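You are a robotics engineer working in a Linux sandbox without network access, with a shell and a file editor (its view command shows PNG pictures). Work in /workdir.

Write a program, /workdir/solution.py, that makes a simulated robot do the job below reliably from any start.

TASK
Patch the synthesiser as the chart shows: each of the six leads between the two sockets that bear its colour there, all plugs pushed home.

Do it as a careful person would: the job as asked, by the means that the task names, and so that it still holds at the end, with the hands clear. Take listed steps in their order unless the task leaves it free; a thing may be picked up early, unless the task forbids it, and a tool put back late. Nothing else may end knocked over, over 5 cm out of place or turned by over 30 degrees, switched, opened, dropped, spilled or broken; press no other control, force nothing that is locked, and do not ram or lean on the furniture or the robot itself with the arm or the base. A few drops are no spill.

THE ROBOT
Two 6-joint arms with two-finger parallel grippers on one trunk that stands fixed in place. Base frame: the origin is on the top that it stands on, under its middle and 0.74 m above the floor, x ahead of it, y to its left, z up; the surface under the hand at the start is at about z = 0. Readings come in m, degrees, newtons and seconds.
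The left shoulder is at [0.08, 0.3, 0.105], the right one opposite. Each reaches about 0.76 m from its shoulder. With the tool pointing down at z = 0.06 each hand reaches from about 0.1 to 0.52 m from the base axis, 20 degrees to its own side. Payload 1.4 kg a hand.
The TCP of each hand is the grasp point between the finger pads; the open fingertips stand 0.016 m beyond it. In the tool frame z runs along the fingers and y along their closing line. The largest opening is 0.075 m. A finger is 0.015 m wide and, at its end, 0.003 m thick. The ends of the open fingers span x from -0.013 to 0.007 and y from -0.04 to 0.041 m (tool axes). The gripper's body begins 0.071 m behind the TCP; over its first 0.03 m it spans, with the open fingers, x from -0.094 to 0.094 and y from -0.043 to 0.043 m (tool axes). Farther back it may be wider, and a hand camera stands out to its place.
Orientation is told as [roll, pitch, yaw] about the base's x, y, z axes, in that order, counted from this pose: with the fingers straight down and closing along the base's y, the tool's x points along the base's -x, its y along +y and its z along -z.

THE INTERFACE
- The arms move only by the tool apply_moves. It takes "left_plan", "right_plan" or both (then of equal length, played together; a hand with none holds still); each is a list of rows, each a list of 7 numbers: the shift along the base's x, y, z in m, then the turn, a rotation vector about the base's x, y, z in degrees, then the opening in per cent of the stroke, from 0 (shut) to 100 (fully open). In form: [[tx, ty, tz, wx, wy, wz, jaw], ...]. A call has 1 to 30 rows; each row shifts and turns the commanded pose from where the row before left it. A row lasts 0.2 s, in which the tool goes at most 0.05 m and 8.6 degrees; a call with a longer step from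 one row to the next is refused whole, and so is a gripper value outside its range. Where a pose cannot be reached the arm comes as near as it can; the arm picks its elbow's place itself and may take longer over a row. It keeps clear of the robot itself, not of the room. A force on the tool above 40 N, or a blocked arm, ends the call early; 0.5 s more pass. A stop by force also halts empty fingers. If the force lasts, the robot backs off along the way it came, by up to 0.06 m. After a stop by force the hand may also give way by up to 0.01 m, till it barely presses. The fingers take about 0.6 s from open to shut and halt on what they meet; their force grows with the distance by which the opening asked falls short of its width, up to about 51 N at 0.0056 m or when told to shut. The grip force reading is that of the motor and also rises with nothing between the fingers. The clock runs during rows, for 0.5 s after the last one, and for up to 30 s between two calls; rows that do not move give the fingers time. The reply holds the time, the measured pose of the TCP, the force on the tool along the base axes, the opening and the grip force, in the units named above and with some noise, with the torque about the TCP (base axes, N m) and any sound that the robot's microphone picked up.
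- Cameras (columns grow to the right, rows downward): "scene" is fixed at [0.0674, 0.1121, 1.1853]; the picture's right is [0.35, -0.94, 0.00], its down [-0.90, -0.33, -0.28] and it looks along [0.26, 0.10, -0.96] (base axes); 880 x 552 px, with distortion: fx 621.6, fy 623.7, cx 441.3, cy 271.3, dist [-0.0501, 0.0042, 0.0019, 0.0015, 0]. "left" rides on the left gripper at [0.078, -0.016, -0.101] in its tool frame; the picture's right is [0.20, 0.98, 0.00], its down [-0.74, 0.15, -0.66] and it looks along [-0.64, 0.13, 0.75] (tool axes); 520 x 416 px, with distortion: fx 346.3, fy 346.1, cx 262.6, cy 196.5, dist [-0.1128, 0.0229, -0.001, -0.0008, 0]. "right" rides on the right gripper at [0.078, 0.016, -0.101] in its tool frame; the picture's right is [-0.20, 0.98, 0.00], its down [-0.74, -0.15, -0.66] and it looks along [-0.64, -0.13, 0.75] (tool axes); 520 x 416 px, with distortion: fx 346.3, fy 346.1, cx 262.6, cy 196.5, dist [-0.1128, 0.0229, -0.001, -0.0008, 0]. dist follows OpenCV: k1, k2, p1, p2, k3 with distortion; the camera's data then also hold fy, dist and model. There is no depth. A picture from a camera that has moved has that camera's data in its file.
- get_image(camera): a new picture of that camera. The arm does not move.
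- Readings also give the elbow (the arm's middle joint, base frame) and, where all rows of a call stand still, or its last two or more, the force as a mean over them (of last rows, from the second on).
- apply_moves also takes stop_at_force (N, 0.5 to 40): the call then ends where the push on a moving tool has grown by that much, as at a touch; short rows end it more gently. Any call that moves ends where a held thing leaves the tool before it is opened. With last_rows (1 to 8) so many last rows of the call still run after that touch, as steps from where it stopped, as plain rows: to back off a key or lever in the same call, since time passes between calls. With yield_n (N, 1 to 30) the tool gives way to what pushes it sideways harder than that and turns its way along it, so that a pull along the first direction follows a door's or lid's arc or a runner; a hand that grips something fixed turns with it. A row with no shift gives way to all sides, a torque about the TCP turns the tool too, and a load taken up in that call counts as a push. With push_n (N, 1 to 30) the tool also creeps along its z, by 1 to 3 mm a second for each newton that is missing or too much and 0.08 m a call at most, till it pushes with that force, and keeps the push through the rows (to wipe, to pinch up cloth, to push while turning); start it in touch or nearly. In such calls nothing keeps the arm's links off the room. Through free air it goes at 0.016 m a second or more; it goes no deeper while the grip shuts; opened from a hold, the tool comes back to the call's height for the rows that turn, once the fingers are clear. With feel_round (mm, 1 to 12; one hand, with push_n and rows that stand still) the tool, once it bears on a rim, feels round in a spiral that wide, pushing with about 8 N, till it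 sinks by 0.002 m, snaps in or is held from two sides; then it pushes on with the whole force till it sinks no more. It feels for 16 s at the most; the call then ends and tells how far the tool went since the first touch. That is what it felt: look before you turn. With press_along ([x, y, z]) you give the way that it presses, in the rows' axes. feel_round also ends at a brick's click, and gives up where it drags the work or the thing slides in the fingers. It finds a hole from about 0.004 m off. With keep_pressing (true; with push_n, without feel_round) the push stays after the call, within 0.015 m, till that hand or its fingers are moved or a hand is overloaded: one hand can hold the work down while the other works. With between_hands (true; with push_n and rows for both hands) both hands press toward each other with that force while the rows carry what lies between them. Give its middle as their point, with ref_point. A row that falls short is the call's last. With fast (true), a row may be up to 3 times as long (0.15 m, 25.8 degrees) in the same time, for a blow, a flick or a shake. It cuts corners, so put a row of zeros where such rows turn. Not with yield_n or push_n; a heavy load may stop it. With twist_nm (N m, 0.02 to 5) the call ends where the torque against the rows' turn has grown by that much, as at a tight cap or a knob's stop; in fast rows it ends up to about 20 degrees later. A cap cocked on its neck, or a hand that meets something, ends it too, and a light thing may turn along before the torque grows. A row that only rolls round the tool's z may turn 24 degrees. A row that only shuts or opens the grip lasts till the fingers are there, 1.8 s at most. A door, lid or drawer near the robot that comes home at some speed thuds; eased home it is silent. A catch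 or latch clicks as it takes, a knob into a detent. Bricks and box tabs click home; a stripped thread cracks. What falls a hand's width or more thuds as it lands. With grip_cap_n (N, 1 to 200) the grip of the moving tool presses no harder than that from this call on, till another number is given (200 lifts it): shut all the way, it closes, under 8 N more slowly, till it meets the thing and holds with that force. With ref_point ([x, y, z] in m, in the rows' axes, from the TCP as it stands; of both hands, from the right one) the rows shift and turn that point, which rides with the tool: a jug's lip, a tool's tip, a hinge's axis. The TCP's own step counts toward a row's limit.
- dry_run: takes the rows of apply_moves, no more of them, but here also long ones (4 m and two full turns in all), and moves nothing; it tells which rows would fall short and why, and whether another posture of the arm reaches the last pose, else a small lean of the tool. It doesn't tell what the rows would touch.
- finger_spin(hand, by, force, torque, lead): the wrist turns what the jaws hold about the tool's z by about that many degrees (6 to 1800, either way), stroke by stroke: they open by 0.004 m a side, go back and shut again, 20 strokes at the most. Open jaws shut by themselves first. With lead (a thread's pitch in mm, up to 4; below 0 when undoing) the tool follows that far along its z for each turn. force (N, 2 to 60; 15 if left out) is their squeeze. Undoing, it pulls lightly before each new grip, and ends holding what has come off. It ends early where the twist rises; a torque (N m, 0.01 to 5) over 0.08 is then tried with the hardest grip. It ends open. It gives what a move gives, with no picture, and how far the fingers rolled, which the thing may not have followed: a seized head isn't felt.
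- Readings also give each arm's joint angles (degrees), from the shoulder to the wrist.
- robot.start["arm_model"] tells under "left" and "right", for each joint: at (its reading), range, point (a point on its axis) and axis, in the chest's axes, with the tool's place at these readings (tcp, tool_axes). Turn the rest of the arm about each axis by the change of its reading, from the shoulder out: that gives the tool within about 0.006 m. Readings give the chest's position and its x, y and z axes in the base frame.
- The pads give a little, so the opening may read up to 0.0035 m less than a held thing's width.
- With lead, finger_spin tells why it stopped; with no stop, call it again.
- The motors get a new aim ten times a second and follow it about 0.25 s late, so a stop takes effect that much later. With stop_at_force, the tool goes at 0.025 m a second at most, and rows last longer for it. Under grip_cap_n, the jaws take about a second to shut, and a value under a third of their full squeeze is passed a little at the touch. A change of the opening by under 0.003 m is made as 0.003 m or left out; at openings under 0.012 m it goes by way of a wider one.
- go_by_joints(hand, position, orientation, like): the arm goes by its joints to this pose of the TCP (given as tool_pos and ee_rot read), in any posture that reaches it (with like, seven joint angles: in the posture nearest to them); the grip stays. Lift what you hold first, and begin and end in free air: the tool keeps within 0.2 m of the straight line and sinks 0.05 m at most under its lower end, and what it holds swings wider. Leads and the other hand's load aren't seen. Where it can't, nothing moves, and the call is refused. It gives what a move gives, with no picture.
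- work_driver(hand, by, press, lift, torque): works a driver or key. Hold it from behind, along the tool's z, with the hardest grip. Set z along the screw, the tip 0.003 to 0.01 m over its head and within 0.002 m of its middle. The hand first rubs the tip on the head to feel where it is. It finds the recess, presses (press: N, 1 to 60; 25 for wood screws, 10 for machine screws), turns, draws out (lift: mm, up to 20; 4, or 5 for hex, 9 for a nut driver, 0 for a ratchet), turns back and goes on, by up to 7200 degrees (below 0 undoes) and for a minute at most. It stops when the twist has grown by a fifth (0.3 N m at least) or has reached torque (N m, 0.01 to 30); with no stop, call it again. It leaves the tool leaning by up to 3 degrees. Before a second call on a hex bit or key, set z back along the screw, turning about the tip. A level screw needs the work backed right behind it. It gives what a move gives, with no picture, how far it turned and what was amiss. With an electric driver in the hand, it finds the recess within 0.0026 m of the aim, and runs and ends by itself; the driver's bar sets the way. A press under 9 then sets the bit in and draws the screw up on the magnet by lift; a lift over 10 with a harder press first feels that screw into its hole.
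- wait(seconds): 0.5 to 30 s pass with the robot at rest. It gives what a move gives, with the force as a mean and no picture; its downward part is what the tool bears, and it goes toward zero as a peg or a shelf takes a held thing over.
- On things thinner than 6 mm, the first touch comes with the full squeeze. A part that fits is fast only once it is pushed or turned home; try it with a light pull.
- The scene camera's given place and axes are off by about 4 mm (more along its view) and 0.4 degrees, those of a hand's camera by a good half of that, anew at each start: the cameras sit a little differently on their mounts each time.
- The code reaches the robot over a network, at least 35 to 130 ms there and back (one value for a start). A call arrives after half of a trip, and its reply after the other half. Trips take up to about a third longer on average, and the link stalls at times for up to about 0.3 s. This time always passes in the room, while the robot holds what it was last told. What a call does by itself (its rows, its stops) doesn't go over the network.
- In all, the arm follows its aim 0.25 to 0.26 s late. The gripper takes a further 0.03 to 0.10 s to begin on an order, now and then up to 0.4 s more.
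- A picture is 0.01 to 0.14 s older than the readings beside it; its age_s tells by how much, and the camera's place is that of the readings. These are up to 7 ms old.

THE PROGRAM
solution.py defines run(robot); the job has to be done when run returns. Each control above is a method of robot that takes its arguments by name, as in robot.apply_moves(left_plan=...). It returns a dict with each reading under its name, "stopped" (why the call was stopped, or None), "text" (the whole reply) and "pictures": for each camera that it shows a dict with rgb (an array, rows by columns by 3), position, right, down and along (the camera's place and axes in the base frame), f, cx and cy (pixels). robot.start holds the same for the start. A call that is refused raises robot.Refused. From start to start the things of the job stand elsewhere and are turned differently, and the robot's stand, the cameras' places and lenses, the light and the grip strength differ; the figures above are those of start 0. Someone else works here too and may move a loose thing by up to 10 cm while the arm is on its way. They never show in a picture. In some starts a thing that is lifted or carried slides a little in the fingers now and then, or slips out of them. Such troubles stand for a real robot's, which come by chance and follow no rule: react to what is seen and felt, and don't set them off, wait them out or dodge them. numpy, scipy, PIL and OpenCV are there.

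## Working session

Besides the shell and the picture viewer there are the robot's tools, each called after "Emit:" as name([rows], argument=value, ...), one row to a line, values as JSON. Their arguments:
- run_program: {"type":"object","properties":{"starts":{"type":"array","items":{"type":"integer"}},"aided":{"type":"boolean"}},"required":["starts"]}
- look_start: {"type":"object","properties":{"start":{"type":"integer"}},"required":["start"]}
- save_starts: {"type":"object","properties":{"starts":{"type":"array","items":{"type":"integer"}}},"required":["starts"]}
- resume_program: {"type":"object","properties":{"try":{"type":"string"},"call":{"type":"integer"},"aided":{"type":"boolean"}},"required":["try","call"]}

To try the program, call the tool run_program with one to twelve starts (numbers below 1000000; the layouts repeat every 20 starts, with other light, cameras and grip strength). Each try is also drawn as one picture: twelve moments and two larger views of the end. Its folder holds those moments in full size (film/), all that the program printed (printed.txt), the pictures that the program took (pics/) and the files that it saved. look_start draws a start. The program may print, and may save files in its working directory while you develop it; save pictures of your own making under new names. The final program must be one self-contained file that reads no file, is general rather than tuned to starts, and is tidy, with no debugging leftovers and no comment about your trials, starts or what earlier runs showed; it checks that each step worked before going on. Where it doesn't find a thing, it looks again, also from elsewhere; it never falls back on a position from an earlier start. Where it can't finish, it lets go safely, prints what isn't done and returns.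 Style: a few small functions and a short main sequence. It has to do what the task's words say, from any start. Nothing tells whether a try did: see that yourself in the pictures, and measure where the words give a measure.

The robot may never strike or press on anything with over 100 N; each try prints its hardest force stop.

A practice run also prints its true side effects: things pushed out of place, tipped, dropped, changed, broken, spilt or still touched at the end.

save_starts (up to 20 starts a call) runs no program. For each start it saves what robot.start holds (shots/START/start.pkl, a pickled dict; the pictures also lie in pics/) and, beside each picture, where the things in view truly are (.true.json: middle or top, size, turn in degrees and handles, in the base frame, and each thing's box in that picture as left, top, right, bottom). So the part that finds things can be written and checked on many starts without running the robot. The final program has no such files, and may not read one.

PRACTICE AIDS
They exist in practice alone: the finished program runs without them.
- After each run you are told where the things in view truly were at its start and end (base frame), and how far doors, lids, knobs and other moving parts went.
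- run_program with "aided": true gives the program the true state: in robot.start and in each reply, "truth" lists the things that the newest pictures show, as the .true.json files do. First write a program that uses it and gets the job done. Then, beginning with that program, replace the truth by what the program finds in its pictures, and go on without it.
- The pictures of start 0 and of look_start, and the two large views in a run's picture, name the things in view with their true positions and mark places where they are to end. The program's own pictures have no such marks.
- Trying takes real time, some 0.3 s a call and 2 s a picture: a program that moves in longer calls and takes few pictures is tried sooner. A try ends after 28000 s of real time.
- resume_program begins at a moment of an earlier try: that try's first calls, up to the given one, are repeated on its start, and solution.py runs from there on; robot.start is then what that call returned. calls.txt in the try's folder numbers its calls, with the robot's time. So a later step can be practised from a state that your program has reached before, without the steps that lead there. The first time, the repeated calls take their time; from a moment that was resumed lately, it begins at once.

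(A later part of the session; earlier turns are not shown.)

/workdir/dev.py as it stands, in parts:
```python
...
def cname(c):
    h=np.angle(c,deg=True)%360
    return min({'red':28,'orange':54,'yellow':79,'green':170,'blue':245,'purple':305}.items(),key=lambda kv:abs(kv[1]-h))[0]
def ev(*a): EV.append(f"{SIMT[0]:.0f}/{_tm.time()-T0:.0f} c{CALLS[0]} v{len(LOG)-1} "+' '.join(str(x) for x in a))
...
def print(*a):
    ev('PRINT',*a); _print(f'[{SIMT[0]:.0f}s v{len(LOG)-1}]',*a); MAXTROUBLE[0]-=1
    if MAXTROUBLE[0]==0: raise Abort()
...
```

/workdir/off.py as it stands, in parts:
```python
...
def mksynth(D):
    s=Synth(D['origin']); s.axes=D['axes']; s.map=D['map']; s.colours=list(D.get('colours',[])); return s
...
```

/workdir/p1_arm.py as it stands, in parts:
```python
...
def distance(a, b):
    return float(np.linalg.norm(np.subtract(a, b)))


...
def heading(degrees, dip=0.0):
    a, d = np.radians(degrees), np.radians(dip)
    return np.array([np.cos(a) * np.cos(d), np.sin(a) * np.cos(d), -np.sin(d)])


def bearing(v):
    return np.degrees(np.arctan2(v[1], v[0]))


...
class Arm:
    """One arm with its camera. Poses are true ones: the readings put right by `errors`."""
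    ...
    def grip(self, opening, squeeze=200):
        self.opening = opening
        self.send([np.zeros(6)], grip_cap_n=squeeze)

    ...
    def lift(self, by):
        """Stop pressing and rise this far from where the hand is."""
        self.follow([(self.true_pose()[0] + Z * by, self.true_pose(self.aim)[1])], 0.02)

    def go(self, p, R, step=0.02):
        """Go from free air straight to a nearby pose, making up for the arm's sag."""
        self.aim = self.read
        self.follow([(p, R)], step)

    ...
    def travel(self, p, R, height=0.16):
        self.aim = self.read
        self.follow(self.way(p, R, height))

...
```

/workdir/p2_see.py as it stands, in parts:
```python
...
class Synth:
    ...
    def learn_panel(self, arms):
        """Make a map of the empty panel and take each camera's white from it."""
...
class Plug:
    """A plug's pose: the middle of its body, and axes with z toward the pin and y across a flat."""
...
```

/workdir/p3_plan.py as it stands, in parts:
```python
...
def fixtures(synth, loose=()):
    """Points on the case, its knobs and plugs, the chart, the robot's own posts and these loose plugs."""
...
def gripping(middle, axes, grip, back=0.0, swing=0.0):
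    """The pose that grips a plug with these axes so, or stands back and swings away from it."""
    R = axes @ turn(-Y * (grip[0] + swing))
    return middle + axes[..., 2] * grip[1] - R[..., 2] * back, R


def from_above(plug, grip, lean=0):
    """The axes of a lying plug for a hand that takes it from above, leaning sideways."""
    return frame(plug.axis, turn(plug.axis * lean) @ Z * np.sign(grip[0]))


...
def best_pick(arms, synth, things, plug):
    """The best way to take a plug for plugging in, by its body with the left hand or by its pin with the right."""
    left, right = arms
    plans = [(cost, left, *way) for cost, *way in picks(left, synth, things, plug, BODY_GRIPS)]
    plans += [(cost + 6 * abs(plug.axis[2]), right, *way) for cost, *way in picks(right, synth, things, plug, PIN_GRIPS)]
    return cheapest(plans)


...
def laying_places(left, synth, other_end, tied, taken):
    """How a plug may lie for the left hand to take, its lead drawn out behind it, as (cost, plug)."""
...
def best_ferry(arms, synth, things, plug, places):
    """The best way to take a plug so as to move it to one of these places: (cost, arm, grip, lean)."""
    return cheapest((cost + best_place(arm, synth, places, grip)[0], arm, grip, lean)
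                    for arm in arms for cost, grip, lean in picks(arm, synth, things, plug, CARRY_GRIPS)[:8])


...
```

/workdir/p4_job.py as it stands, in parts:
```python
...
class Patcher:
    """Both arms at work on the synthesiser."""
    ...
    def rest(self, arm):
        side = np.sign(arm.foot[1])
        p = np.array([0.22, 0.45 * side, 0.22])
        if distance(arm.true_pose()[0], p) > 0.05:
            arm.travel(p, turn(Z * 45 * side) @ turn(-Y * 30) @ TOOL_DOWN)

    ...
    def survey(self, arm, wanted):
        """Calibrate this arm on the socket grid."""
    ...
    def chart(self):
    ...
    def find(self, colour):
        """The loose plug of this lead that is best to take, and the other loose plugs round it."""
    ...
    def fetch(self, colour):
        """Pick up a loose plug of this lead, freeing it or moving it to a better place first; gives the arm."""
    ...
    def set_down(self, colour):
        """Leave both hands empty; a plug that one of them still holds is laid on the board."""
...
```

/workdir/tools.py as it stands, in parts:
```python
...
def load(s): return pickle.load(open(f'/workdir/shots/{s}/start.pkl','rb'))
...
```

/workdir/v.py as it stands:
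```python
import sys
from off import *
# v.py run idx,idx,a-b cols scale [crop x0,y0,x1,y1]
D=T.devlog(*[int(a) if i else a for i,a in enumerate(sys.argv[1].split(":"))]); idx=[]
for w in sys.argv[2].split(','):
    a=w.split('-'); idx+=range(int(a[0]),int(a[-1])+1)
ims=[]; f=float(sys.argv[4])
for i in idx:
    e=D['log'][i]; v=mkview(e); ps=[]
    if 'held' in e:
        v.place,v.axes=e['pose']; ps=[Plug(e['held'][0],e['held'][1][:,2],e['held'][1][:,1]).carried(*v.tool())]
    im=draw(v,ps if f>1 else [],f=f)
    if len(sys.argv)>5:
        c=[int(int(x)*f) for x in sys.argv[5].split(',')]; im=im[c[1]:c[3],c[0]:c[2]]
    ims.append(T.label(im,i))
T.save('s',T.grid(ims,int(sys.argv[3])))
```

```bash
cd /workdir && cat dev.py build.sh off.py v4.py; cat sum.py
```

```text
# ---- development hooks (never part of the final file)
import pickle as _pk, time as _tm, sys as _sys, traceback as _tb
np.set_printoptions(precision=4,suppress=True,linewidth=200)
FORCE={}; LOG=[]; EV=[]; JOB=[]; CALLS=[0]; T0=_tm.time(); SIMT=[0]
def cname(c):
    h=np.angle(c,deg=True)%360
    return min({'red':28,'orange':54,'yellow':79,'green':170,'blue':245,'purple':305}.items(),key=lambda kv:abs(kv[1]-h))[0]
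def ev(*a): EV.append(f"{SIMT[0]:.0f}/{_tm.time()-T0:.0f} c{CALLS[0]} v{len(LOG)-1} "+' '.join(str(x) for x in a))
class _Robot:
    def __init__(s,r): s.r=r; s.start=r.start; s.Refused=r.Refused
    def __getattr__(s,n):
        f=getattr(s.r,n)
        def g(**k):
            if _tm.time()-T0>MAXT[0]: raise Abort()
            CALLS[0]+=1; r=f(**k); SIMT[0]=r.get('time',SIMT[0]); s.last=r
            if n=='apply_moves':
                FORCE.update({a:r[a+'_ft_force'] for a in ('left','right')})
                x=[l for l in r['text'].split('\n') if not l.strip().startswith(('left_','right_','chest','time','stops so far')) and 'allow a turn' not in l and l.strip()]
                if x or r['stopped']: ev('  !',r['stopped'],str(x)[:200],*([r[a+k] for a in ('left','right') for k in ('_tool_pos','_ee_rot','_ft_force')] if r['stopped'] else []))
            return r
        return g
def _devlook(self):
    r=self.robot.get_image(camera=self.name); pic=r['pictures'][self.name]
    v=View(self,pic); v.truth=r.get('truth'); v.n=len(LOG)
    f=_sys._getframe(1); tag=f.f_code.co_name+'<'+f.f_back.f_code.co_name
    s=JOB[0].synth
    LOG.append(dict(cam=self.name,pic={**pic,'rgb':cv2.imencode('.png',pic['rgb'])[1]},width=self.width,errors=self.errors.copy(),white=self.white.copy(),truth=v.truth,tag=tag,mount=self.mount,foot=self.foot,plugged=dict(s.plugged),call=CALLS[0],force=FORCE.get(self.name)))
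    return v
Arm.look=_devlook
def _mm(v): return (np.asarray(v)*1000).round(1)
def _pl(p): return 'PAIR'*isinstance(p,Pair)+f"{_mm(p.middle).round()} h{bearing(p.axis):.0f} d{-np.degrees(np.arcsin(p.axis[2])):.0f}"
def _wrap(name,fmt,obj=None):
    f=getattr(obj,name) if obj else globals()[name]
    def g(*a,**k):
        r=f(*a,**k); t=fmt(r,*a,**k)
        if t: ev(name,t)
        return r
    if obj: setattr(obj,name,g)
    else: globals()[name]=g
def _held(r,view,colour,synth,guess,on_panel=False):
    LOG[view.n].update(colour=colour,guess=(guess.middle,guess.angle()),held=(r.middle,r.axes),on_panel=on_panel,pose=(view.place,view.axes),located=getattr(view,'located',None))
    P_,R_=view.tool(); p=r.carried(P_,R_); loc=synth.local(p.tip); so=min(SOCKETS,key=lambda s:distance(socket_place(*s),loc))
    tr=[t for t in view.truth or [] if t['name']==cname(colour)+' plug' and distance(t['centre'],p.middle)<0.03]
    return (f"T{tr[0]['tilt']}/z{tr[0]['centre'][2]*1000:.0f} " if tr else '')+f"{cname(colour)} {_mm(r.middle)} tip{so}{_mm(loc-socket_place(*so))} sw{(bearing(-R_[:,0])-bearing(p.tip-view.arm.foot)+180)%360-180:.0f}{'' if view.located else ' NOLOC'}"+(' PANEL' if on_panel else '')+(' BLIND' if r is guess else '')
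_wrap('held_plug',_held)
_wrap('locate',lambda r,s,v:setattr(v,'located',r),Synth)
_wrap('loose_plugs',lambda r,v,c,s:r and cname(c)+' '+'; '.join(map(_pl,r)))
_wrap('fit_loose_plug',lambda r,vs,c,s,g:len(vs)>1 and _pl(r[0])+f' m{r[1]:.2f}')
def _rh(r,v,colour,synth,guess,pivot,sure,*k):
    LOG[v.n].update(plug=(r[0].middle,r[0].axes),colour=colour,open=cv2.imencode('.png',(v.open*255).astype(np.uint8))[1],guess=(guess.middle,guess.axes),pivot=pivot,sure=sure,k=k)
    tr=[t for t in v.truth or [] if t['name']==cname(colour)+' plug']
    tr=min(tr,key=lambda t:distance(t['centre'],r[0].middle)) if tr else None
    e=f" err{_mm((r[0].middle+r[0].axis*0.001-tr['centre'])@r[0].axes).round()} T{tr['tilt']}/{tr['yaw']+90:.0f}" if tr else ''
    return f"{v.arm.name[0]}{'L' if pivot is Z else 'H'} d{_mm((r[0].middle-guess.middle)@guess.axes)} t{np.degrees(np.arccos(min(1,r[0].axis@guess.axis))):.0f} m{r[1]:.2f} {_pl(r[0])}"+e+f" q{inverse(v.arm.foot,*v.read).round().astype(int)}"
_wrap('refit',_rh)
_wrap('grip',lambda r,a,o,*k:o==0 and f'{a.name} w{a.width}',Arm)
_wrap('pair_up',lambda r,*a:str(r and {cname(c):s for c,s in r.items()}))
_wrap('best_meetings',lambda r,arms,s,st,o,t:f"span{distance(r[0],o)*1000:.0f} "+' '.join(_pl(Plug(r[0],w[arms[0]][:,2])) for w in r[1]))
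_wrap('best_ferry',lambda r,*a:f"{r[0]:.1f}"+(f" {r[1].name} a{r[2][0]} l{r[3]}" if r[1] else ''))
_wrap('lay',lambda r,s,c,a:f"{a.name} a{a.hold[0]} at {_mm(s.last_seen[c]).round()}",Patcher)
_wrap('spread',lambda r,s,p:_pl(p),Patcher)
_wrap('measure',lambda r,s,v,c,p:'ok '+_pl(r) if r else 'REJECT '+_pl(p),Patcher)
_wrap('take',lambda r,s,c,p,arm,a,l:f"{arm.name} a{a[0]} l{l} w{arm.width}",Patcher)
_wrap('plug_in',lambda r,s,c,so:f"===== {cname(c)} {so}",Patcher)
_wrap('seek',lambda r,s,v:f'{r} {_mm(s.origin)}',Synth)
_wrap('gap_under',lambda r,v,s,so:f'{so} {r*1000:.0f}')
_wrap('inspect',lambda r,s:f'redo {s.redo} n{len(s.synth.plugged)}',Patcher)
_wrap('unplug',lambda r,s,so:f"{so}",Patcher)
_rock=Patcher.press
def _r(s,held,load,tilts,done=snapped):
    out=[]; a=s.left; z0=held.carried(*a.true_pose()).tip[2]-s.synth.origin[2]
    def d(t):
        r=done(t); out.append(f"{(held.carried(*a.true_pose()).tip[2]-s.synth.origin[2])*1000:.1f}/{FORCE['left'][2]:.0f}"); return r
    r=_rock(s,held,load,tilts,d); ev('rock',load,f'{z0*1000:.1f}:',' '.join(out),r); return r
Patcher.press=_r
STATE={}; MAXT=[3300]; MAXTROUBLE=[6]
def snap(**kw):
    j=JOB[0]
    STATE[CALLS[0]]=_pk.dumps(dict(arms=[{k:v for k,v in a.__dict__.items() if k not in('robot','room')} for a in j.arms],synth={k:v for k,v in j.synth.__dict__.items() if k not in('sightings','map')},job={k:v for k,v in j.__dict__.items() if k not in('left','right','arms','synth')},**kw))
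def restore(robot,run,call):
    import glob
    D=_pk.load(open(sorted(glob.glob(f'/workdir/runs/{run}*'))[-1]+'/state.pkl','rb')); S=_pk.loads(D['state'][call])
    j=Patcher.__new__(Patcher); JOB.append(j); j.left,j.right=j.arms=Arm.__new__(Arm),Arm.__new__(Arm)
    for a,d in zip(j.arms,S['arms']): a.__dict__.update(d); a.robot=robot; a.errors=np.r_[a.errors,0,0,0][:15]
    j.synth=Synth(None); j.synth.__dict__.update(S['synth']); j.synth.map=D['map']; j.__dict__.update(S['job']); j.left.room=j.right.room=j.synth; CALLS[0]=call
    return j,S
_ph=Patcher.push_home
def _h(s,c,so):
    snap(colour=c,socket=so); return _ph(s,c,so)
Patcher.push_home=_h
_fetch=Patcher.fetch
def _p(s,c):
    snap(colour=c); ev('----- start',cname(c)); return _fetch(s,c)
Patcher.fetch=_p
_chart=Patcher.chart
def _c(s): s.leads=_chart(s); return s.leads
Patcher.chart=_c
_init=Patcher.__init__
def _i(s,r): _init(s,r); JOB.append(s)
Patcher.__init__=_i
_print=print
def print(*a):
    ev('PRINT',*a); _print(f'[{SIMT[0]:.0f}s v{len(LOG)-1}]',*a); MAXTROUBLE[0]-=1
    if MAXTROUBLE[0]==0: raise Abort()
class Abort(BaseException): pass
_run=run
def run(robot):
    try: _run(_Robot(robot))
    except Abort: _print('ABORT')
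    except Exception: _print(_tb.format_exc()[-500:])
    finally:
        j=JOB[0]; s=j.synth
        _pk.dump(dict(log=LOG,origin=s.origin,axes=s.axes,map=getattr(s,'map',None),colours=s.colours,errors={a.name:a.errors for a in j.arms},white={a.name:a.white for a in j.arms}),open('log.pkl','wb'))
        _pk.dump(dict(state=STATE,map=getattr(s,'map',None)),open('state.pkl','wb'))
        open('ev.txt','w').write('\n'.join(EV)+'\n')
        _print('plugged',len(s.plugged),'views',len(LOG),'calls',CALLS[0],'real',round(_tm.time()-T0))
#!/bin/bash
cd /workdir; cat p1_arm.py p2_see.py "$@" > solution.py; python3 -c "import solution"
import time,sys
exec(open('/workdir/p1_arm.py').read()); exec(open('/workdir/p2_see.py').read())
import tools as T
np.set_printoptions(precision=4,suppress=True,linewidth=200)
def mkview(e,D=None):
    a=Arm.__new__(Arm); a.name=e['cam']; a.foot=e['foot']; a.mount=e['mount']; a.width=e['width']
    a.errors=D['errors'][a.name] if D else e['errors']; a.white=D['white'][a.name] if D else e['white']
    a.errors=np.r_[a.errors,0,0,0][:15]
    v=View(a,e['pic']); v.truth=e['truth']; return v
def mksynth(D):
    s=Synth(D['origin']); s.axes=D['axes']; s.map=D['map']; s.colours=list(D.get('colours',[])); return s
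def cname(c):
    h=np.angle(c,deg=True)%360
    return min({'red':28,'orange':54,'yellow':79,'green':170,'blue':245,'purple':305}.items(),key=lambda kv:abs(kv[1]-h))[0]
def draw(view,plugs,im=None,f=1):
    im=np.clip(255*(np.clip(view.rgb,0,255)/255)**0.7,0,255).astype(np.uint8) if im is None else im
    if f!=1: im=T.small(im,f)
    for p in plugs:
        for part in p.parts():
            h=cv2.convexHull((((view.pixels(part)+0.5)*f-0.5)*16).astype(np.int32)); cv2.polylines(im,[h],True,(255,255,255),1,cv2.LINE_AA,4)
        cv2.circle(im,tuple(((view.pixels(p.tip)+0.5)*f-0.5).astype(int).tolist()),2,(255,0,255),-1)
    return im
COL={n:complex(m*np.exp(1j*np.radians(h))) for n,h,m in (('red',32,.47),('orange',56,.43),('yellow',80,.39),('green',165,.32),('blue',-108,.38),('purple',-62,.27))}
import sys,pickle
from off import *
def cname(c):
    h=np.angle(c,deg=True)%360
    return min({'red':28,'orange':54,'yellow':79,'green':170,'blue':245,'purple':305}.items(),key=lambda kv:abs(kv[1]-h))[0]
# v4.py run start:idx:colour ... : whole view with loose plugs + mask
ims=[];C={}
for w in sys.argv[2:]:
    st,i,cn=w.split(':'); D=C[st]=C.get(st) or pickle.load(open(f'runs/{sys.argv[1]}_start{st}/log.pkl','rb')); s=mksynth(D); e=dict(D['log'][int(i)]); e['pic']={**e['pic'],'rgb':cv2.imdecode(e['pic']['rgb'],1)}
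    v=mkview(e); s.plugged=e['plugged']; c=[c for c in s.colours if cname(c)==cn][0]; ps=loose_plugs(v,c,s)
    im=draw(v,[]); m=v.colour(c)[...,None]; im=(im*(1-m)*0.8+m*np.array([0,255,255])).astype(np.uint8)
    ims.append(T.label(T.small(draw(v,ps,im),0.85),w))
T.save('s',T.grid(ims,4))
import sys,glob,re
for d in sorted(glob.glob(f'/workdir/runs/{sys.argv[1]}*')):
    print('##',d.split('/')[-1]); line=''; home=False
    try: L=open(d+'/ev.txt').read().split('\n')
    except Exception: continue
    for l in L:
        w=l.split()
        if len(w)<4: continue
        k=w[3]; r=re.sub(r'\s+',' ',re.sub(r'\[\s+','[',' '.join(w[4:]))).replace('. ',' ').replace('.]',']').replace(' ]',']')
        if k=='-----': line+=f"{w[1]} {r[6:]}:"
        elif k=='refit':
            m=[float(x) for x in re.search(r'\[([^\]]*)\]',r).group(1).split()]; tn,ma=re.search(r' t(\d+) m(\S+)',r).groups()
            if w[4][1:]=='L' and line.endswith(':'): line+=f" {w[2]}"+re.search(r'm\S+ (\[.*?\] h\S+ d\S+)',r).group(1)
            if max(map(abs,m))>7 or float(ma)<0.6 or int(tn)>20: line+=f" {w[2]}{w[4]}({m[0]:.0f},{m[1]:.0f},{m[2]:.0f})t{tn}m{ma[1:]}"
        elif k in('seek','inspect'): line+=f' {k.upper()} {r}'
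        elif k in('lay','spread'): line+=f' {k.upper()} {r}'
        elif k=='measure' and 'REJECT' in r: line+=f' {w[2]}{r}'
        elif k=='unplug': line+=' UNPLUG'
        elif k=='take': line+=f" {r[0].upper()}{w[5]}{w[6] if w[6]!='l0' else ''}"
        elif k=='best_ferry': line+=f" F{w[4]}"
        elif k=='best_meetings': line+=' M'+w[4][4:]
        elif k=='grip' and not(0.0105<float(w[5][1:])<0.0115 or 0.0015<float(w[5][1:])<0.0024): line+=f" {w[4][0]}{w[5].replace('0.0','')}"
        elif k=='HOME': home=True
        elif k=='held_plug':
            t=re.search(r'T(\d+)/',r); m=[[float(x) for x in g.split()] for g in re.findall(r'\[([^\]]*)\]',r)]
            if home: line+=f" H({m[1][0]:.1f},{m[1][1]:.1f},{m[1][2]:.0f})"+('?' if 'NOLOC' in r else ''); home=False
            elif 'PANEL' in r: line+='|b' if 'BLIND' in r else f"|({m[1][0]:.1f},{m[1][1]:.1f})"
            else: line+='?' if 'NOLOC' in r else 'b' if 'BLIND' in r else '.'
        elif k=='rock':
            n=len(w)-7
            if w[4]=='14': line+=f"{w[6].split('/')[0]}" if n else 'X'
            elif w[-1]=='False' and n==4 and float(w[4])>0: line+=f" s{float(w[-2].split('/')[0])-float(w[5][:-1]):.1f}"
            else: line+=f" {'push' if float(w[4])>0 else 'pull'}{n}{'' if w[-1]=='True' else '!'}"
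        elif k=='!' and 'snap' not in r and 'stops so' not in r: line+=' <'+r.replace("None ['heard: ",'').replace("']",'')[:50]+'>'
        elif k=='PRINT': print(line,'\n    !!',w[1],w[2],r.split(': ',1)[-1]); line='   '
        elif k=='plug_in': print(line,'=>',r[-6:].replace(', ',''),w[0]); line=''
    if line.strip(): print(line)
```

```bash
cd /workdir && time python3 v4.py 044 5:195:orange 5:196:orange 0:40:yellow 0:117:purple 0:118:purple 7:171:green 7:172:green 7:184:green 3:216:green 14:62:yellow && cat e33.py | head -60
```

```text
# detector score on find/measure views of logged runs
import sys,glob,pickle,re
from off import *
def cname(c):
    h=np.angle(c,deg=True)%360
    return min({'red':28,'orange':54,'yellow':79,'green':170,'blue':245,'purple':305}.items(),key=lambda kv:abs(kv[1]-h))[0]
bad=[]; n=0
for d in sorted(glob.glob(f'runs/{sys.argv[1]}')):
    D=pickle.load(open(d+'/log.pkl','rb')); s=mksynth(D)
    print(d,[(cname(c),round(abs(c),2),round(np.angle(c,deg=True))) for c in s.colours])
    for i,e in enumerate(D['log']):
        if e['tag'] not in('look_at<find','look_at<measure'): continue
        e['pic']['rgb']=cv2.imdecode(e['pic']['rgb'],1); v=mkview(e); s.plugged=e['plugged']
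        for c in s.colours:
            if list(s.plugged.values()).count(c)==2: continue
            tr=[t for t in e['truth'] if t['name']==cname(c)+' plug' and not(t['tilt']<15 and t['centre'][2]>0.065)]
            found=loose_plugs(v,c,s)
            for t in tr:
                p=np.array(t['centre'])
                if not v.shows(p+np.array([[.015,0,0],[-.015,0,0],[0,.015,0],[0,-.015,0]])).all() or distance(p,v.place)>0.5: continue
                n+=1; f=[q for q in found if distance(v.pixels(q.middle),v.pixels(p))/v.scale(p)<0.012]
                if not f: bad.append((d[5:],i,cname(c),'miss',v,c,p))
                elif abs((bearing(f[0].axis)-t['yaw']-90+180)%360-180)>40 and abs((bearing(f[0].axis)-t['yaw']-90)%360-180)>40 and t['tilt']>70: bad.append((d[5:],i,cname(c),'skew',v,c,p))
            for q in found:
                if not any(distance(v.pixels(q.middle),v.pixels(np.array(t['centre'])))/v.scale(q.middle)<0.012 for t in tr): bad.append((d[5:],i,cname(c),'false',v,c,q.middle))
print(n,len(bad)); ims=[]
for r,i,cn,k,v,c,p in bad:
    print(r,i,cn,k,(p*1000).round(),round(distance(p,v.place),2),end=' | ')
    h=36;f=2.5; cc=(np.clip(v.pixels(p),h,np.subtract(v.size,h))*f).astype(int); H=int(h*f)
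    mk=np.dstack([v.colour(c)*255]*2+[(1-v.open)*120]).astype(np.uint8)
    ims.append(np.vstack([T.label(im[cc[1]-H:cc[1]+H,cc[0]-H:cc[0]+H],t) for im,t in ((T.small(np.clip(v.rgb,0,255).astype(np.uint8),f),f'{r[9:]}:{i}'),(T.small(mk,f),k+' '+cn))]))
if ims: T.save('s',T.grid(ims[:30],10))
real	0m15.089s
user	0m12.114s
sys	0m3.226s
```

View /workdir/tmp/s.png

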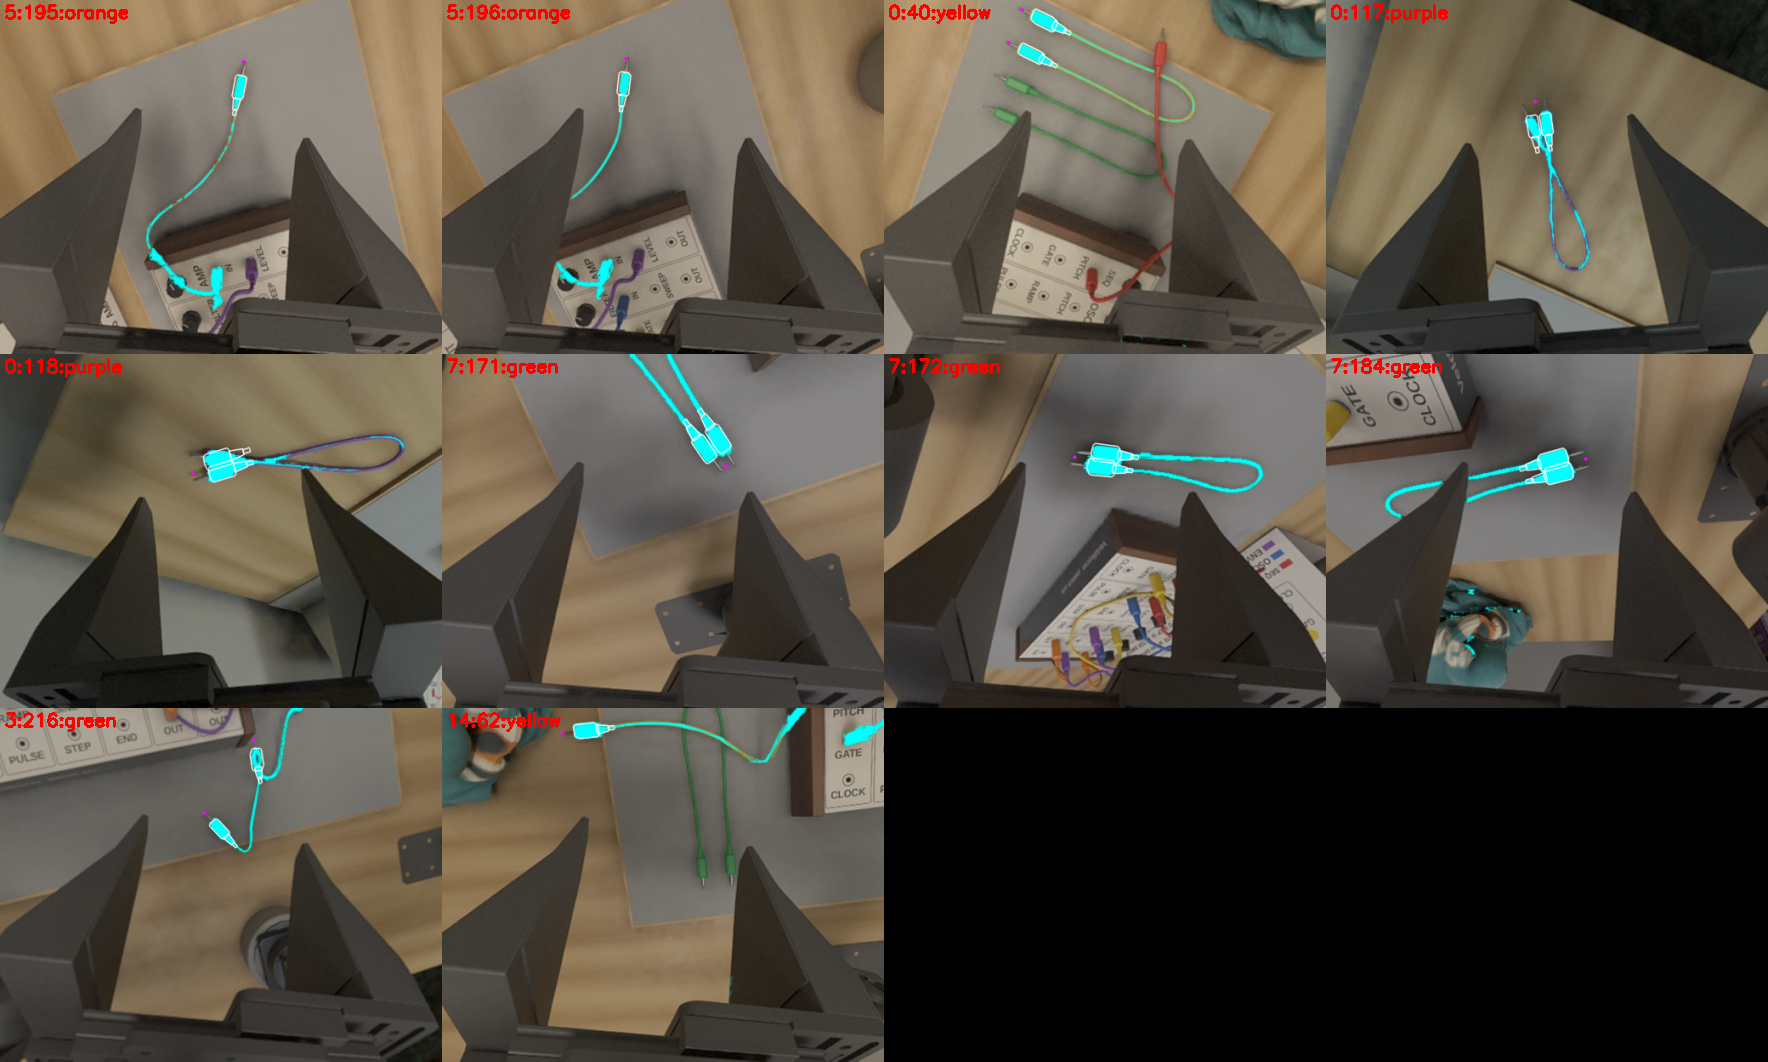

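```bash
cd /workdir && cat > e40.py <<'EOF'
import sys,pickle,time
from off import *
exec(open('/workdir/p3_plan.py').read())
def mk(run):
    D=pickle.load(open(f'runs/{run}/log.pkl','rb')); s=mksynth(D); arms=[]
    for n in('left','right'):
        e=next(e for e in D['log'] if e['cam']==n); a=Arm.__new__(Arm); a.name=n; a.foot=e['foot']; a.mount=e['mount']; a.errors=D['errors'][n]; a.room=s; a.misses=[]; arms.append(a)
    return D,s,arms
if __name__=='__main__':
  for run in sys.argv[1:]:
    D,s,arms=mk(run); print(run,s.origin,arms[0].foot)
    tr=[t for t in D['log'][0]['truth'] or []]
    seen={}
    for e in D['log'][:22]:
        for t in e['truth'] or []:
            if t['name'].endswith(' plug'): seen[(t['name'],round(t['centre'][0],2),round(t['centre'][1],2))]=t
    plugs=[(k[0],Plug(t['centre'],heading(t['yaw']+90))) for k,t in sorted(seen.items())]
    for n,p in plugs:
        t0=time.time(); things=fixtures(s,[q for _,q in plugs if q is not p]); b=best_pick(arms,s,things,p)
        print(' ',n,p.middle,round(bearing(p.axis)),f'{b[0]:.1f}',b[1] and (b[1].name,b[2:]),f'{time.time()-t0:.1f}s')
    n,p=plugs[-1]; t0=time.time()
    pl=laying_places(arms[0],s,p.middle,False,[]); print('places',len(pl),time.time()-t0,[(round(c,1),q.middle.round(2).tolist(),round(bearing(q.axis))) for c,q in sorted(pl,key=lambda x:x[0])[:3]])
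    t0=time.time(); b=best_ferry(arms,s,fixtures(s),p,pl); print('ferry',b[0],b[1] and (b[1].name,b[2:]),time.time()-t0)
EOF
python3 e40.py 044_start0 044_start3 044_start14 2>&1 | cut -c1-220
```

```text
044_start0 [0.3477 0.2856 0.061 ] [0.06   0.3    0.1049]
  blue plug [ 0.494 -0.208  0.006] 158 0.2 ('right', ((114, 0.021), 0)) 0.1s
  blue plug [ 0.509 -0.174  0.006] 160 0.2 ('right', ((114, 0.021), 0)) 0.1s
  green plug [0.23  0.506 0.015] -179 0.1 ('left', ((90, -0.002), 0)) 0.1s
  green plug [0.23  0.541 0.015] -179 0.1 ('left', ((90, -0.002), 0)) 0.1s
  orange plug [0.236 0.081 0.015] -179 0.0 ('left', ((90, -0.002), 0)) 0.1s
  purple plug [ 0.525 -0.266  0.007] -152 0.2 ('right', ((114, 0.021), 0)) 0.1s
  purple plug [ 0.545 -0.306  0.006] -149 0.2 ('right', ((114, 0.021), 0)) 0.0s
  red plug [ 0.421 -0.128  0.006] 180 0.2 ('right', ((114, 0.021), 0)) 0.1s
  red plug [ 0.421 -0.092  0.006] 180 0.2 ('right', ((114, 0.021), 0)) 0.1s
  yellow plug [0.229 0.576 0.015] -179 0.1 ('left', ((90, -0.002), 0)) 0.1s
  yellow plug [0.229 0.611 0.015] -179 0.1 ('left', ((90, -0.002), 0)) 0.1s
places 173 2.8107268810272217 [(np.float64(0.1), [0.38, 0.5, 0.02], -36), (np.float64(0.3), [0.22, 0.44, 0.02], -95), (np.float64(0.4), [0.38, 0.54, 0.02], -26)]
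ferry 0.06500779173783805 ('left', ((90, -0.002), 0)) 1.3830010890960693
044_start3 [0.3194 0.1428 0.061 ] [0.0601 0.3001 0.1049]
  blue plug [ 0.391 -0.316  0.006] -173 0.2 ('right', ((114, 0.021), 0)) 0.0s
  blue plug [ 0.395 -0.351  0.006] -173 0.2 ('right', ((114, 0.021), 0)) 0.0s
  green plug [0.203 0.363 0.015] 180 0.5 ('left', ((70, -0.002), 0)) 0.1s
  green plug [0.203 0.397 0.015] 180 0.3 ('left', ((80, -0.002), 0)) 0.1s
  orange plug [ 0.203 -0.097  0.015] 180 0.3 ('left', ((90, -0.002), 0)) 0.1s
  orange plug [ 0.203 -0.063  0.015] 180 0.3 ('left', ((90, -0.002), 0)) 0.1s
  purple plug [ 0.406 -0.425  0.006] 157 0.2 ('right', ((114, 0.021), 0)) 0.0s
  purple plug [ 0.419 -0.392  0.006] 157 0.6 ('right', ((114, 0.021), 0)) 0.0s
  red plug [ 0.364 -0.279  0.006] -173 0.7 ('right', ((114, 0.021), 0)) 0.0s
  red plug [ 0.36  -0.244  0.006] -173 0.7 ('right', ((114, 0.021), 0)) 0.0s
  yellow plug [0.203 0.433 0.015] 180 0.3 ('left', ((90, -0.002), 0)) 0.1s
  yellow plug [0.203 0.467 0.015] 180 0.3 ('left', ((90, -0.002), 0)) 0.1s
places 171 2.7499301433563232 [(np.float64(0.4), [0.36, 0.35, 0.02], -36), (np.float64(0.6), [0.36, 0.39, 0.02], -25), (np.float64(0.7), [0.32, 0.35, 0.02], -45)]
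ferry 0.7365571709535121 ('left', ((90, -0.002), 0)) 1.273374080657959
044_start14 [0.3329 0.1863 0.061 ] [0.0602 0.2999 0.105 ]
  blue plug [ 0.407 -0.294  0.006] 179 0.2 ('right', ((114, 0.021), 0)) 0.0s
  blue plug [ 0.407 -0.259  0.006] 179 1.1 ('right', ((114, 0.021), 0)) 0.0s
  green plug [0.217 0.408 0.015] -179 0.1 ('left', ((90, -0.002), 0)) 0.1s
  green plug [0.216 0.443 0.015] -179 0.1 ('left', ((90, -0.002), 0)) 0.1s
  orange plug [ 0.222 -0.052  0.015] -179 0.1 ('left', ((90, -0.002), 0)) 0.1s
  orange plug [ 0.221 -0.017  0.015] -179 0.1 ('left', ((90, -0.002), 0)) 0.1s
  purple plug [ 0.422 -0.386  0.006] -174 0.2 ('right', ((114, 0.021), 0)) 0.0s
  purple plug [ 0.418 -0.351  0.006] -174 0.2 ('right', ((114, 0.021), 0)) 0.0s
  red plug [ 0.347 -0.101  0.174] -106 0.2 ('right', ((114, 0.021), 0)) 0.1s
  red plug [ 0.382 -0.227  0.006] 180 0.2 ('right', ((114, 0.021), 0)) 0.0s
  red plug [ 0.382 -0.192  0.006] 180 0.2 ('right', ((114, 0.021), 0)) 0.0s
  red plug [ 0.403 -0.181  0.01 ] -39 inf None 0.1s
  yellow plug [0.215 0.513 0.015] -179 0.1 ('left', ((90, -0.002), 0)) 0.1s
  yellow plug [0.216 0.478 0.015] -179 0.1 ('left', ((90, -0.002), 0)) 0.1s
places 174 2.7864997386932373 [(np.float64(0.5), [0.37, 0.4, 0.02], -28), (np.float64(0.7), [0.37, 0.44, 0.02], -15), (np.float64(0.8), [0.37, 0.48, 0.02], 0)]
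ferry 0.8938634497391564 ('left', ((90, -0.002), 0)) 1.291646957397461
```

```bash
cd /workdir && cat > x9.py <<'EOF'

def _exp(robot):
    job=Patcher(robot); s=job.synth
    job.survey(job.left,7); s.learn_panel(job.arms[:1]); leads=job.chart()
    green=[c for c in leads if cname(c)=='green'][0]
    plug,others=job.find(green)
    twin=min(others,key=lambda o:distance(o.middle,job.last_seen[green]))
    mid=(plug.middle+twin.middle)/2; a=job.left; grip=(80,-0.002); axes=from_above(plug,grip)
    a.opening=0.065; a.travel(*gripping(mid,axes,grip,0.03)); a.go(*gripping(mid,axes,grip),0.008); a.grip(0.025); a.grip(0.045); a.lift(0.04)
    for k in range(2):
        arm=job.fetch(green); ev('got',arm.name,arm.hold)
        arm.lift(0.1)
        job.set_down(green)
    job.find(green)
    job.rest(a)
_run=_exp
EOF
./build.sh p3_plan.py p4_job.py dev.py x9.py
```

```text
(no output)
```

Emit:
run_program(starts=[3,7], aided=true)

```text
start 3: the program ran to its end; ended at 258 s after 79 calls; force stops 0; side effects: none; picture: runs/045_start3/film.png
truly, at the start (base frame, m): red lead middle [0.469, -0.249, 0.003]; red plug middle [0.36, -0.244, 0.006], turned 97.0 degrees; red plug middle [0.364, -0.279, 0.006], turned 97.0 degrees; yellow lead middle [0.31, 0.45, 0.012]; yellow plug middle [0.203, 0.467, 0.015], turned 90.0 degrees; yellow plug middle [0.203, 0.433, 0.015], turned 90.0 degrees; blue lead middle [0.499, -0.32, 0.003]; blue plug middle [0.391, -0.316, 0.006], turned 97.0 degrees; blue plug middle [0.395, -0.351, 0.006], turned 97.0 degrees; green lead middle [0.31, 0.38, 0.012]; green plug middle [0.203, 0.397, 0.015], turned 90.0 degrees; purple lead middle [0.511, -0.45, 0.003]; purple plug middle [0.419, -0.392, 0.006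], turned 67.0 degrees; purple plug middle [0.406, -0.425, 0.006], turned 67.0 degrees; orange lead middle [0.31, -0.08, 0.012]; orange plug middle [0.203, -0.063, 0.015], turned 90.0 degrees
truly, at the end (base frame, m): red lead middle [0.469, -0.249, 0.003]; red plug middle [0.36, -0.244, 0.006], turned 97.0 degrees; red plug middle [0.364, -0.279, 0.006], turned 97.0 degrees; yellow lead middle [0.31, 0.45, 0.011]; yellow plug middle [0.203, 0.467, 0.015], turned 90.0 degrees; yellow plug middle [0.203, 0.433, 0.015], turned 90.0 degrees; blue lead middle [0.499, -0.32, 0.003]; blue plug middle [0.391, -0.316, 0.006], turned 97.0 degrees; blue plug middle [0.395, -0.351, 0.006], turned 97.0 degrees; green lead middle [0.309, 0.381, 0.012]; green plug middle [0.202, 0.392, 0.015], turned 91.0 degrees; green plug middle [0.202, 0.377, 0.015], turned 83.0 degrees; purple lead middle [0.511, -0.45, 0.003]; purple plug middle [0.419, -0.392, 0.006], turned 67.0 degrees; purple plug middle [0.406, -0.425, 0.006], turned 67.0 degrees; orange lead middle [0.31, -0.08, 0.011]
 line 1614, in run
    try: _run(_Robot(robot))
         ~~~~^^^^^^^^^^^^^^^
  File "solution.py", line 1633, in _exp
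    arm=job.fetch(green); ev('got',arm.name,arm.hold)
  File "solution.py", line 1599, in _p
    snap(colour=c); ev('----- start',cname(c)); return _fetch(s,c)
                                                       ~~~~~~^^^^^
  File "solution.py", line 1298, in fetch
    raise OutOfReach("neither hand can get at the plug")
<run_path>.OutOfReach: neither hand can get at the plug

plugged 0 views 24 calls 79 real 254

start 7: the program ran to its end; ended at 243 s after 74 calls; force stops 0; side effects: none; picture: runs/045_start7/film.png
truly, at the start (base frame, m): red lead middle [0.498, -0.306, 0.003]; red plug middle [0.391, -0.286, 0.006], turned 89.0 degrees; red plug middle [0.39, -0.321, 0.006], turned 89.0 degrees; yellow lead middle [0.337, 0.403, 0.012]; yellow plug middle [0.229, 0.418, 0.015], turned 91.0 degrees; yellow plug middle [0.23, 0.383, 0.015], turned 91.0 degrees; blue lead middle [0.629, -0.351, 0.003]; blue plug middle [0.521, -0.363, 0.006], turned 106.0 degrees; blue plug middle [0.531, -0.397, 0.006], turned 106.0 degrees; green lead middle [0.338, 0.333, 0.012]; green plug middle [0.23, 0.348, 0.015], turned 91.0 degrees; green plug middle [0.231, 0.313, 0.015], turned 91.0 degrees; purple lead middle [0.549, -0.429, 0.003]; purple plug middle [0.447, -0.465, 0.006], turned 119.0 degrees; purple plug middle [0.463, -0.495, 0.006], turned 118.0 degrees; orange lead middle [0.346, -0.127, 0.012]
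truly, at the end (base frame, m): red lead middle [0.498, -0.306, 0.003]; red plug middle [0.391, -0.286, 0.006], turned 89.0 degrees; red plug middle [0.39, -0.321, 0.006], turned 89.0 degrees; yellow lead middle [0.337, 0.403, 0.012]; yellow plug middle [0.229, 0.418, 0.015], turned 91.0 degrees; yellow plug middle [0.23, 0.383, 0.015], turned 91.0 degrees; blue lead middle [0.629, -0.351, 0.003]; blue plug middle [0.521, -0.363, 0.006], turned 106.0 degrees; blue plug middle [0.531, -0.397, 0.006], turned 106.0 degrees; green lead middle [0.337, 0.332, 0.012]; green plug middle [0.23, 0.338, 0.015], turned 96.0 degrees; green plug middle [0.23, 0.322, 0.015], turned 89.0 degrees; purple lead middle [0.549, -0.429, 0.003]; purple plug middle [0.447, -0.465, 0.006], turned 119.0 degrees; purple plug middle [0.463, -0.495, 0.006], turned 118.0 degrees; orange lead middle [0.346, -0.127, 0.012]
 line 1614, in run
    try: _run(_Robot(robot))
         ~~~~^^^^^^^^^^^^^^^
  File "solution.py", line 1633, in _exp
    arm=job.fetch(green); ev('got',arm.name,arm.hold)
  File "solution.py", line 1599, in _p
    snap(colour=c); ev('----- start',cname(c)); return _fetch(s,c)
                                                       ~~~~~~^^^^^
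  File "solution.py", line 1298, in fetch
    raise OutOfReach("neither hand can get at the plug")
<run_path>.OutOfReach: neither hand can get at the plug

plugged 0 views 22 calls 74 real 239
```

```bash
cd /workdir && for s in 3 7; do grep -v "loose_plugs [ryobp]" runs/045_start$s/ev.txt | cut -c1-150 | tail -22; done; python3 v.py 045_start3 10-23 5 0.6
```

```text
134/147 c46 v17 fit_loose_plug PAIR[206. 390.  15.] h177 d-2 m0.80
134/148 c46 v17 fit_loose_plug PAIR[206. 390.  15.] h177 d-2 m0.80
134/148 c46 v17 measure ok PAIR[206. 390.  15.] h177 d-2
149/159 c50 v17 spread PAIR[206. 390.  15.] h177 d-2
156/168 c52 v18 loose_plugs green PAIR[206. 390.  17.] h-180 d15
170/179 c55 v19 loose_plugs green PAIR[206. 390.  15.] h174 d2
170/181 c55 v19 fit_loose_plug PAIR[205. 390.  15.] h177 d-3 m0.84
170/182 c55 v19 fit_loose_plug PAIR[205. 390.  15.] h177 d-3 m0.84
170/182 c55 v19 measure ok PAIR[205. 390.  15.] h177 d-3
187/195 c60 v19 spread PAIR[205. 390.  15.] h177 d-3
193/202 c62 v20 loose_plugs green PAIR[205. 390.  20.] h-179 d20
207/213 c65 v21 loose_plugs green PAIR[206. 390.  15.] h173 d3
207/214 c65 v21 fit_loose_plug PAIR[206. 390.  15.] h177 d-3 m0.82
207/215 c65 v21 fit_loose_plug PAIR[206. 390.  15.] h177 d-3 m0.82
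207/215 c65 v21 measure ok PAIR[206. 390.  15.] h177 d-3
224/225 c70 v21 spread PAIR[206. 390.  15.] h177 d-3
230/232 c72 v22 loose_plugs green PAIR[205. 390.  17.] h180 d15
243/240 c75 v23 loose_plugs green PAIR[205. 390.  14.] h174 d1
243/242 c75 v23 fit_loose_plug PAIR[205. 390.  15.] h177 d-3 m0.84
243/243 c75 v23 fit_loose_plug PAIR[205. 390.  16.] h177 d-3 m0.84
243/243 c75 v23 measure ok PAIR[205. 390.  15.] h177 d-3
258/254 c79 v23 spread PAIR[205. 390.  15.] h177 d-3
118/128 c42 v15 fit_loose_plug PAIR[234. 329.  13.] h-179 d-3 m0.84
118/129 c42 v15 fit_loose_plug PAIR[234. 329.  13.] h-179 d-3 m0.84
118/129 c42 v15 measure ok PAIR[234. 329.  13.] h-179 d-3
134/140 c46 v15 spread PAIR[234. 329.  13.] h-179 d-3
141/149 c48 v16 loose_plugs green PAIR[234. 329.  16.] h-176 d8
155/160 c51 v17 loose_plugs green PAIR[234. 329.  14.] h177 d1
155/161 c51 v17 fit_loose_plug PAIR[234. 329.  13.] h-179 d-2 m0.83
155/162 c51 v17 fit_loose_plug PAIR[234. 329.  13.] h-179 d-2 m0.83
155/162 c51 v17 measure ok PAIR[234. 329.  13.] h-179 d-2
170/174 c55 v17 spread PAIR[234. 329.  13.] h-179 d-2
178/185 c58 v18 loose_plugs green PAIR[234. 329.  16.] h-176 d8
192/195 c61 v19 loose_plugs green PAIR[234. 329.  14.] h177 d2
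192/196 c61 v19 fit_loose_plug PAIR[234. 329.  13.] h-179 d-2 m0.84
192/197 c61 v19 fit_loose_plug PAIR[234. 329.  13.] h-179 d-3 m0.83
192/197 c61 v19 measure ok PAIR[234. 329.  13.] h-179 d-2
207/209 c65 v19 spread PAIR[234. 329.  13.] h-179 d-2
214/217 c67 v20 loose_plugs green PAIR[234. 330.  20.] h-173 d20
228/227 c70 v21 loose_plugs green PAIR[232. 327.  15.] h180 d2
228/228 c70 v21 fit_loose_plug PAIR[233. 329.  11.] h-178 d-1 m0.81
228/229 c70 v21 fit_loose_plug PAIR[233. 329.  11.] h-178 d-1 m0.82
228/229 c70 v21 measure ok PAIR[233. 329.  11.] h-178 d-1
243/239 c74 v21 spread PAIR[233. 329.  11.] h-178 d-1
```

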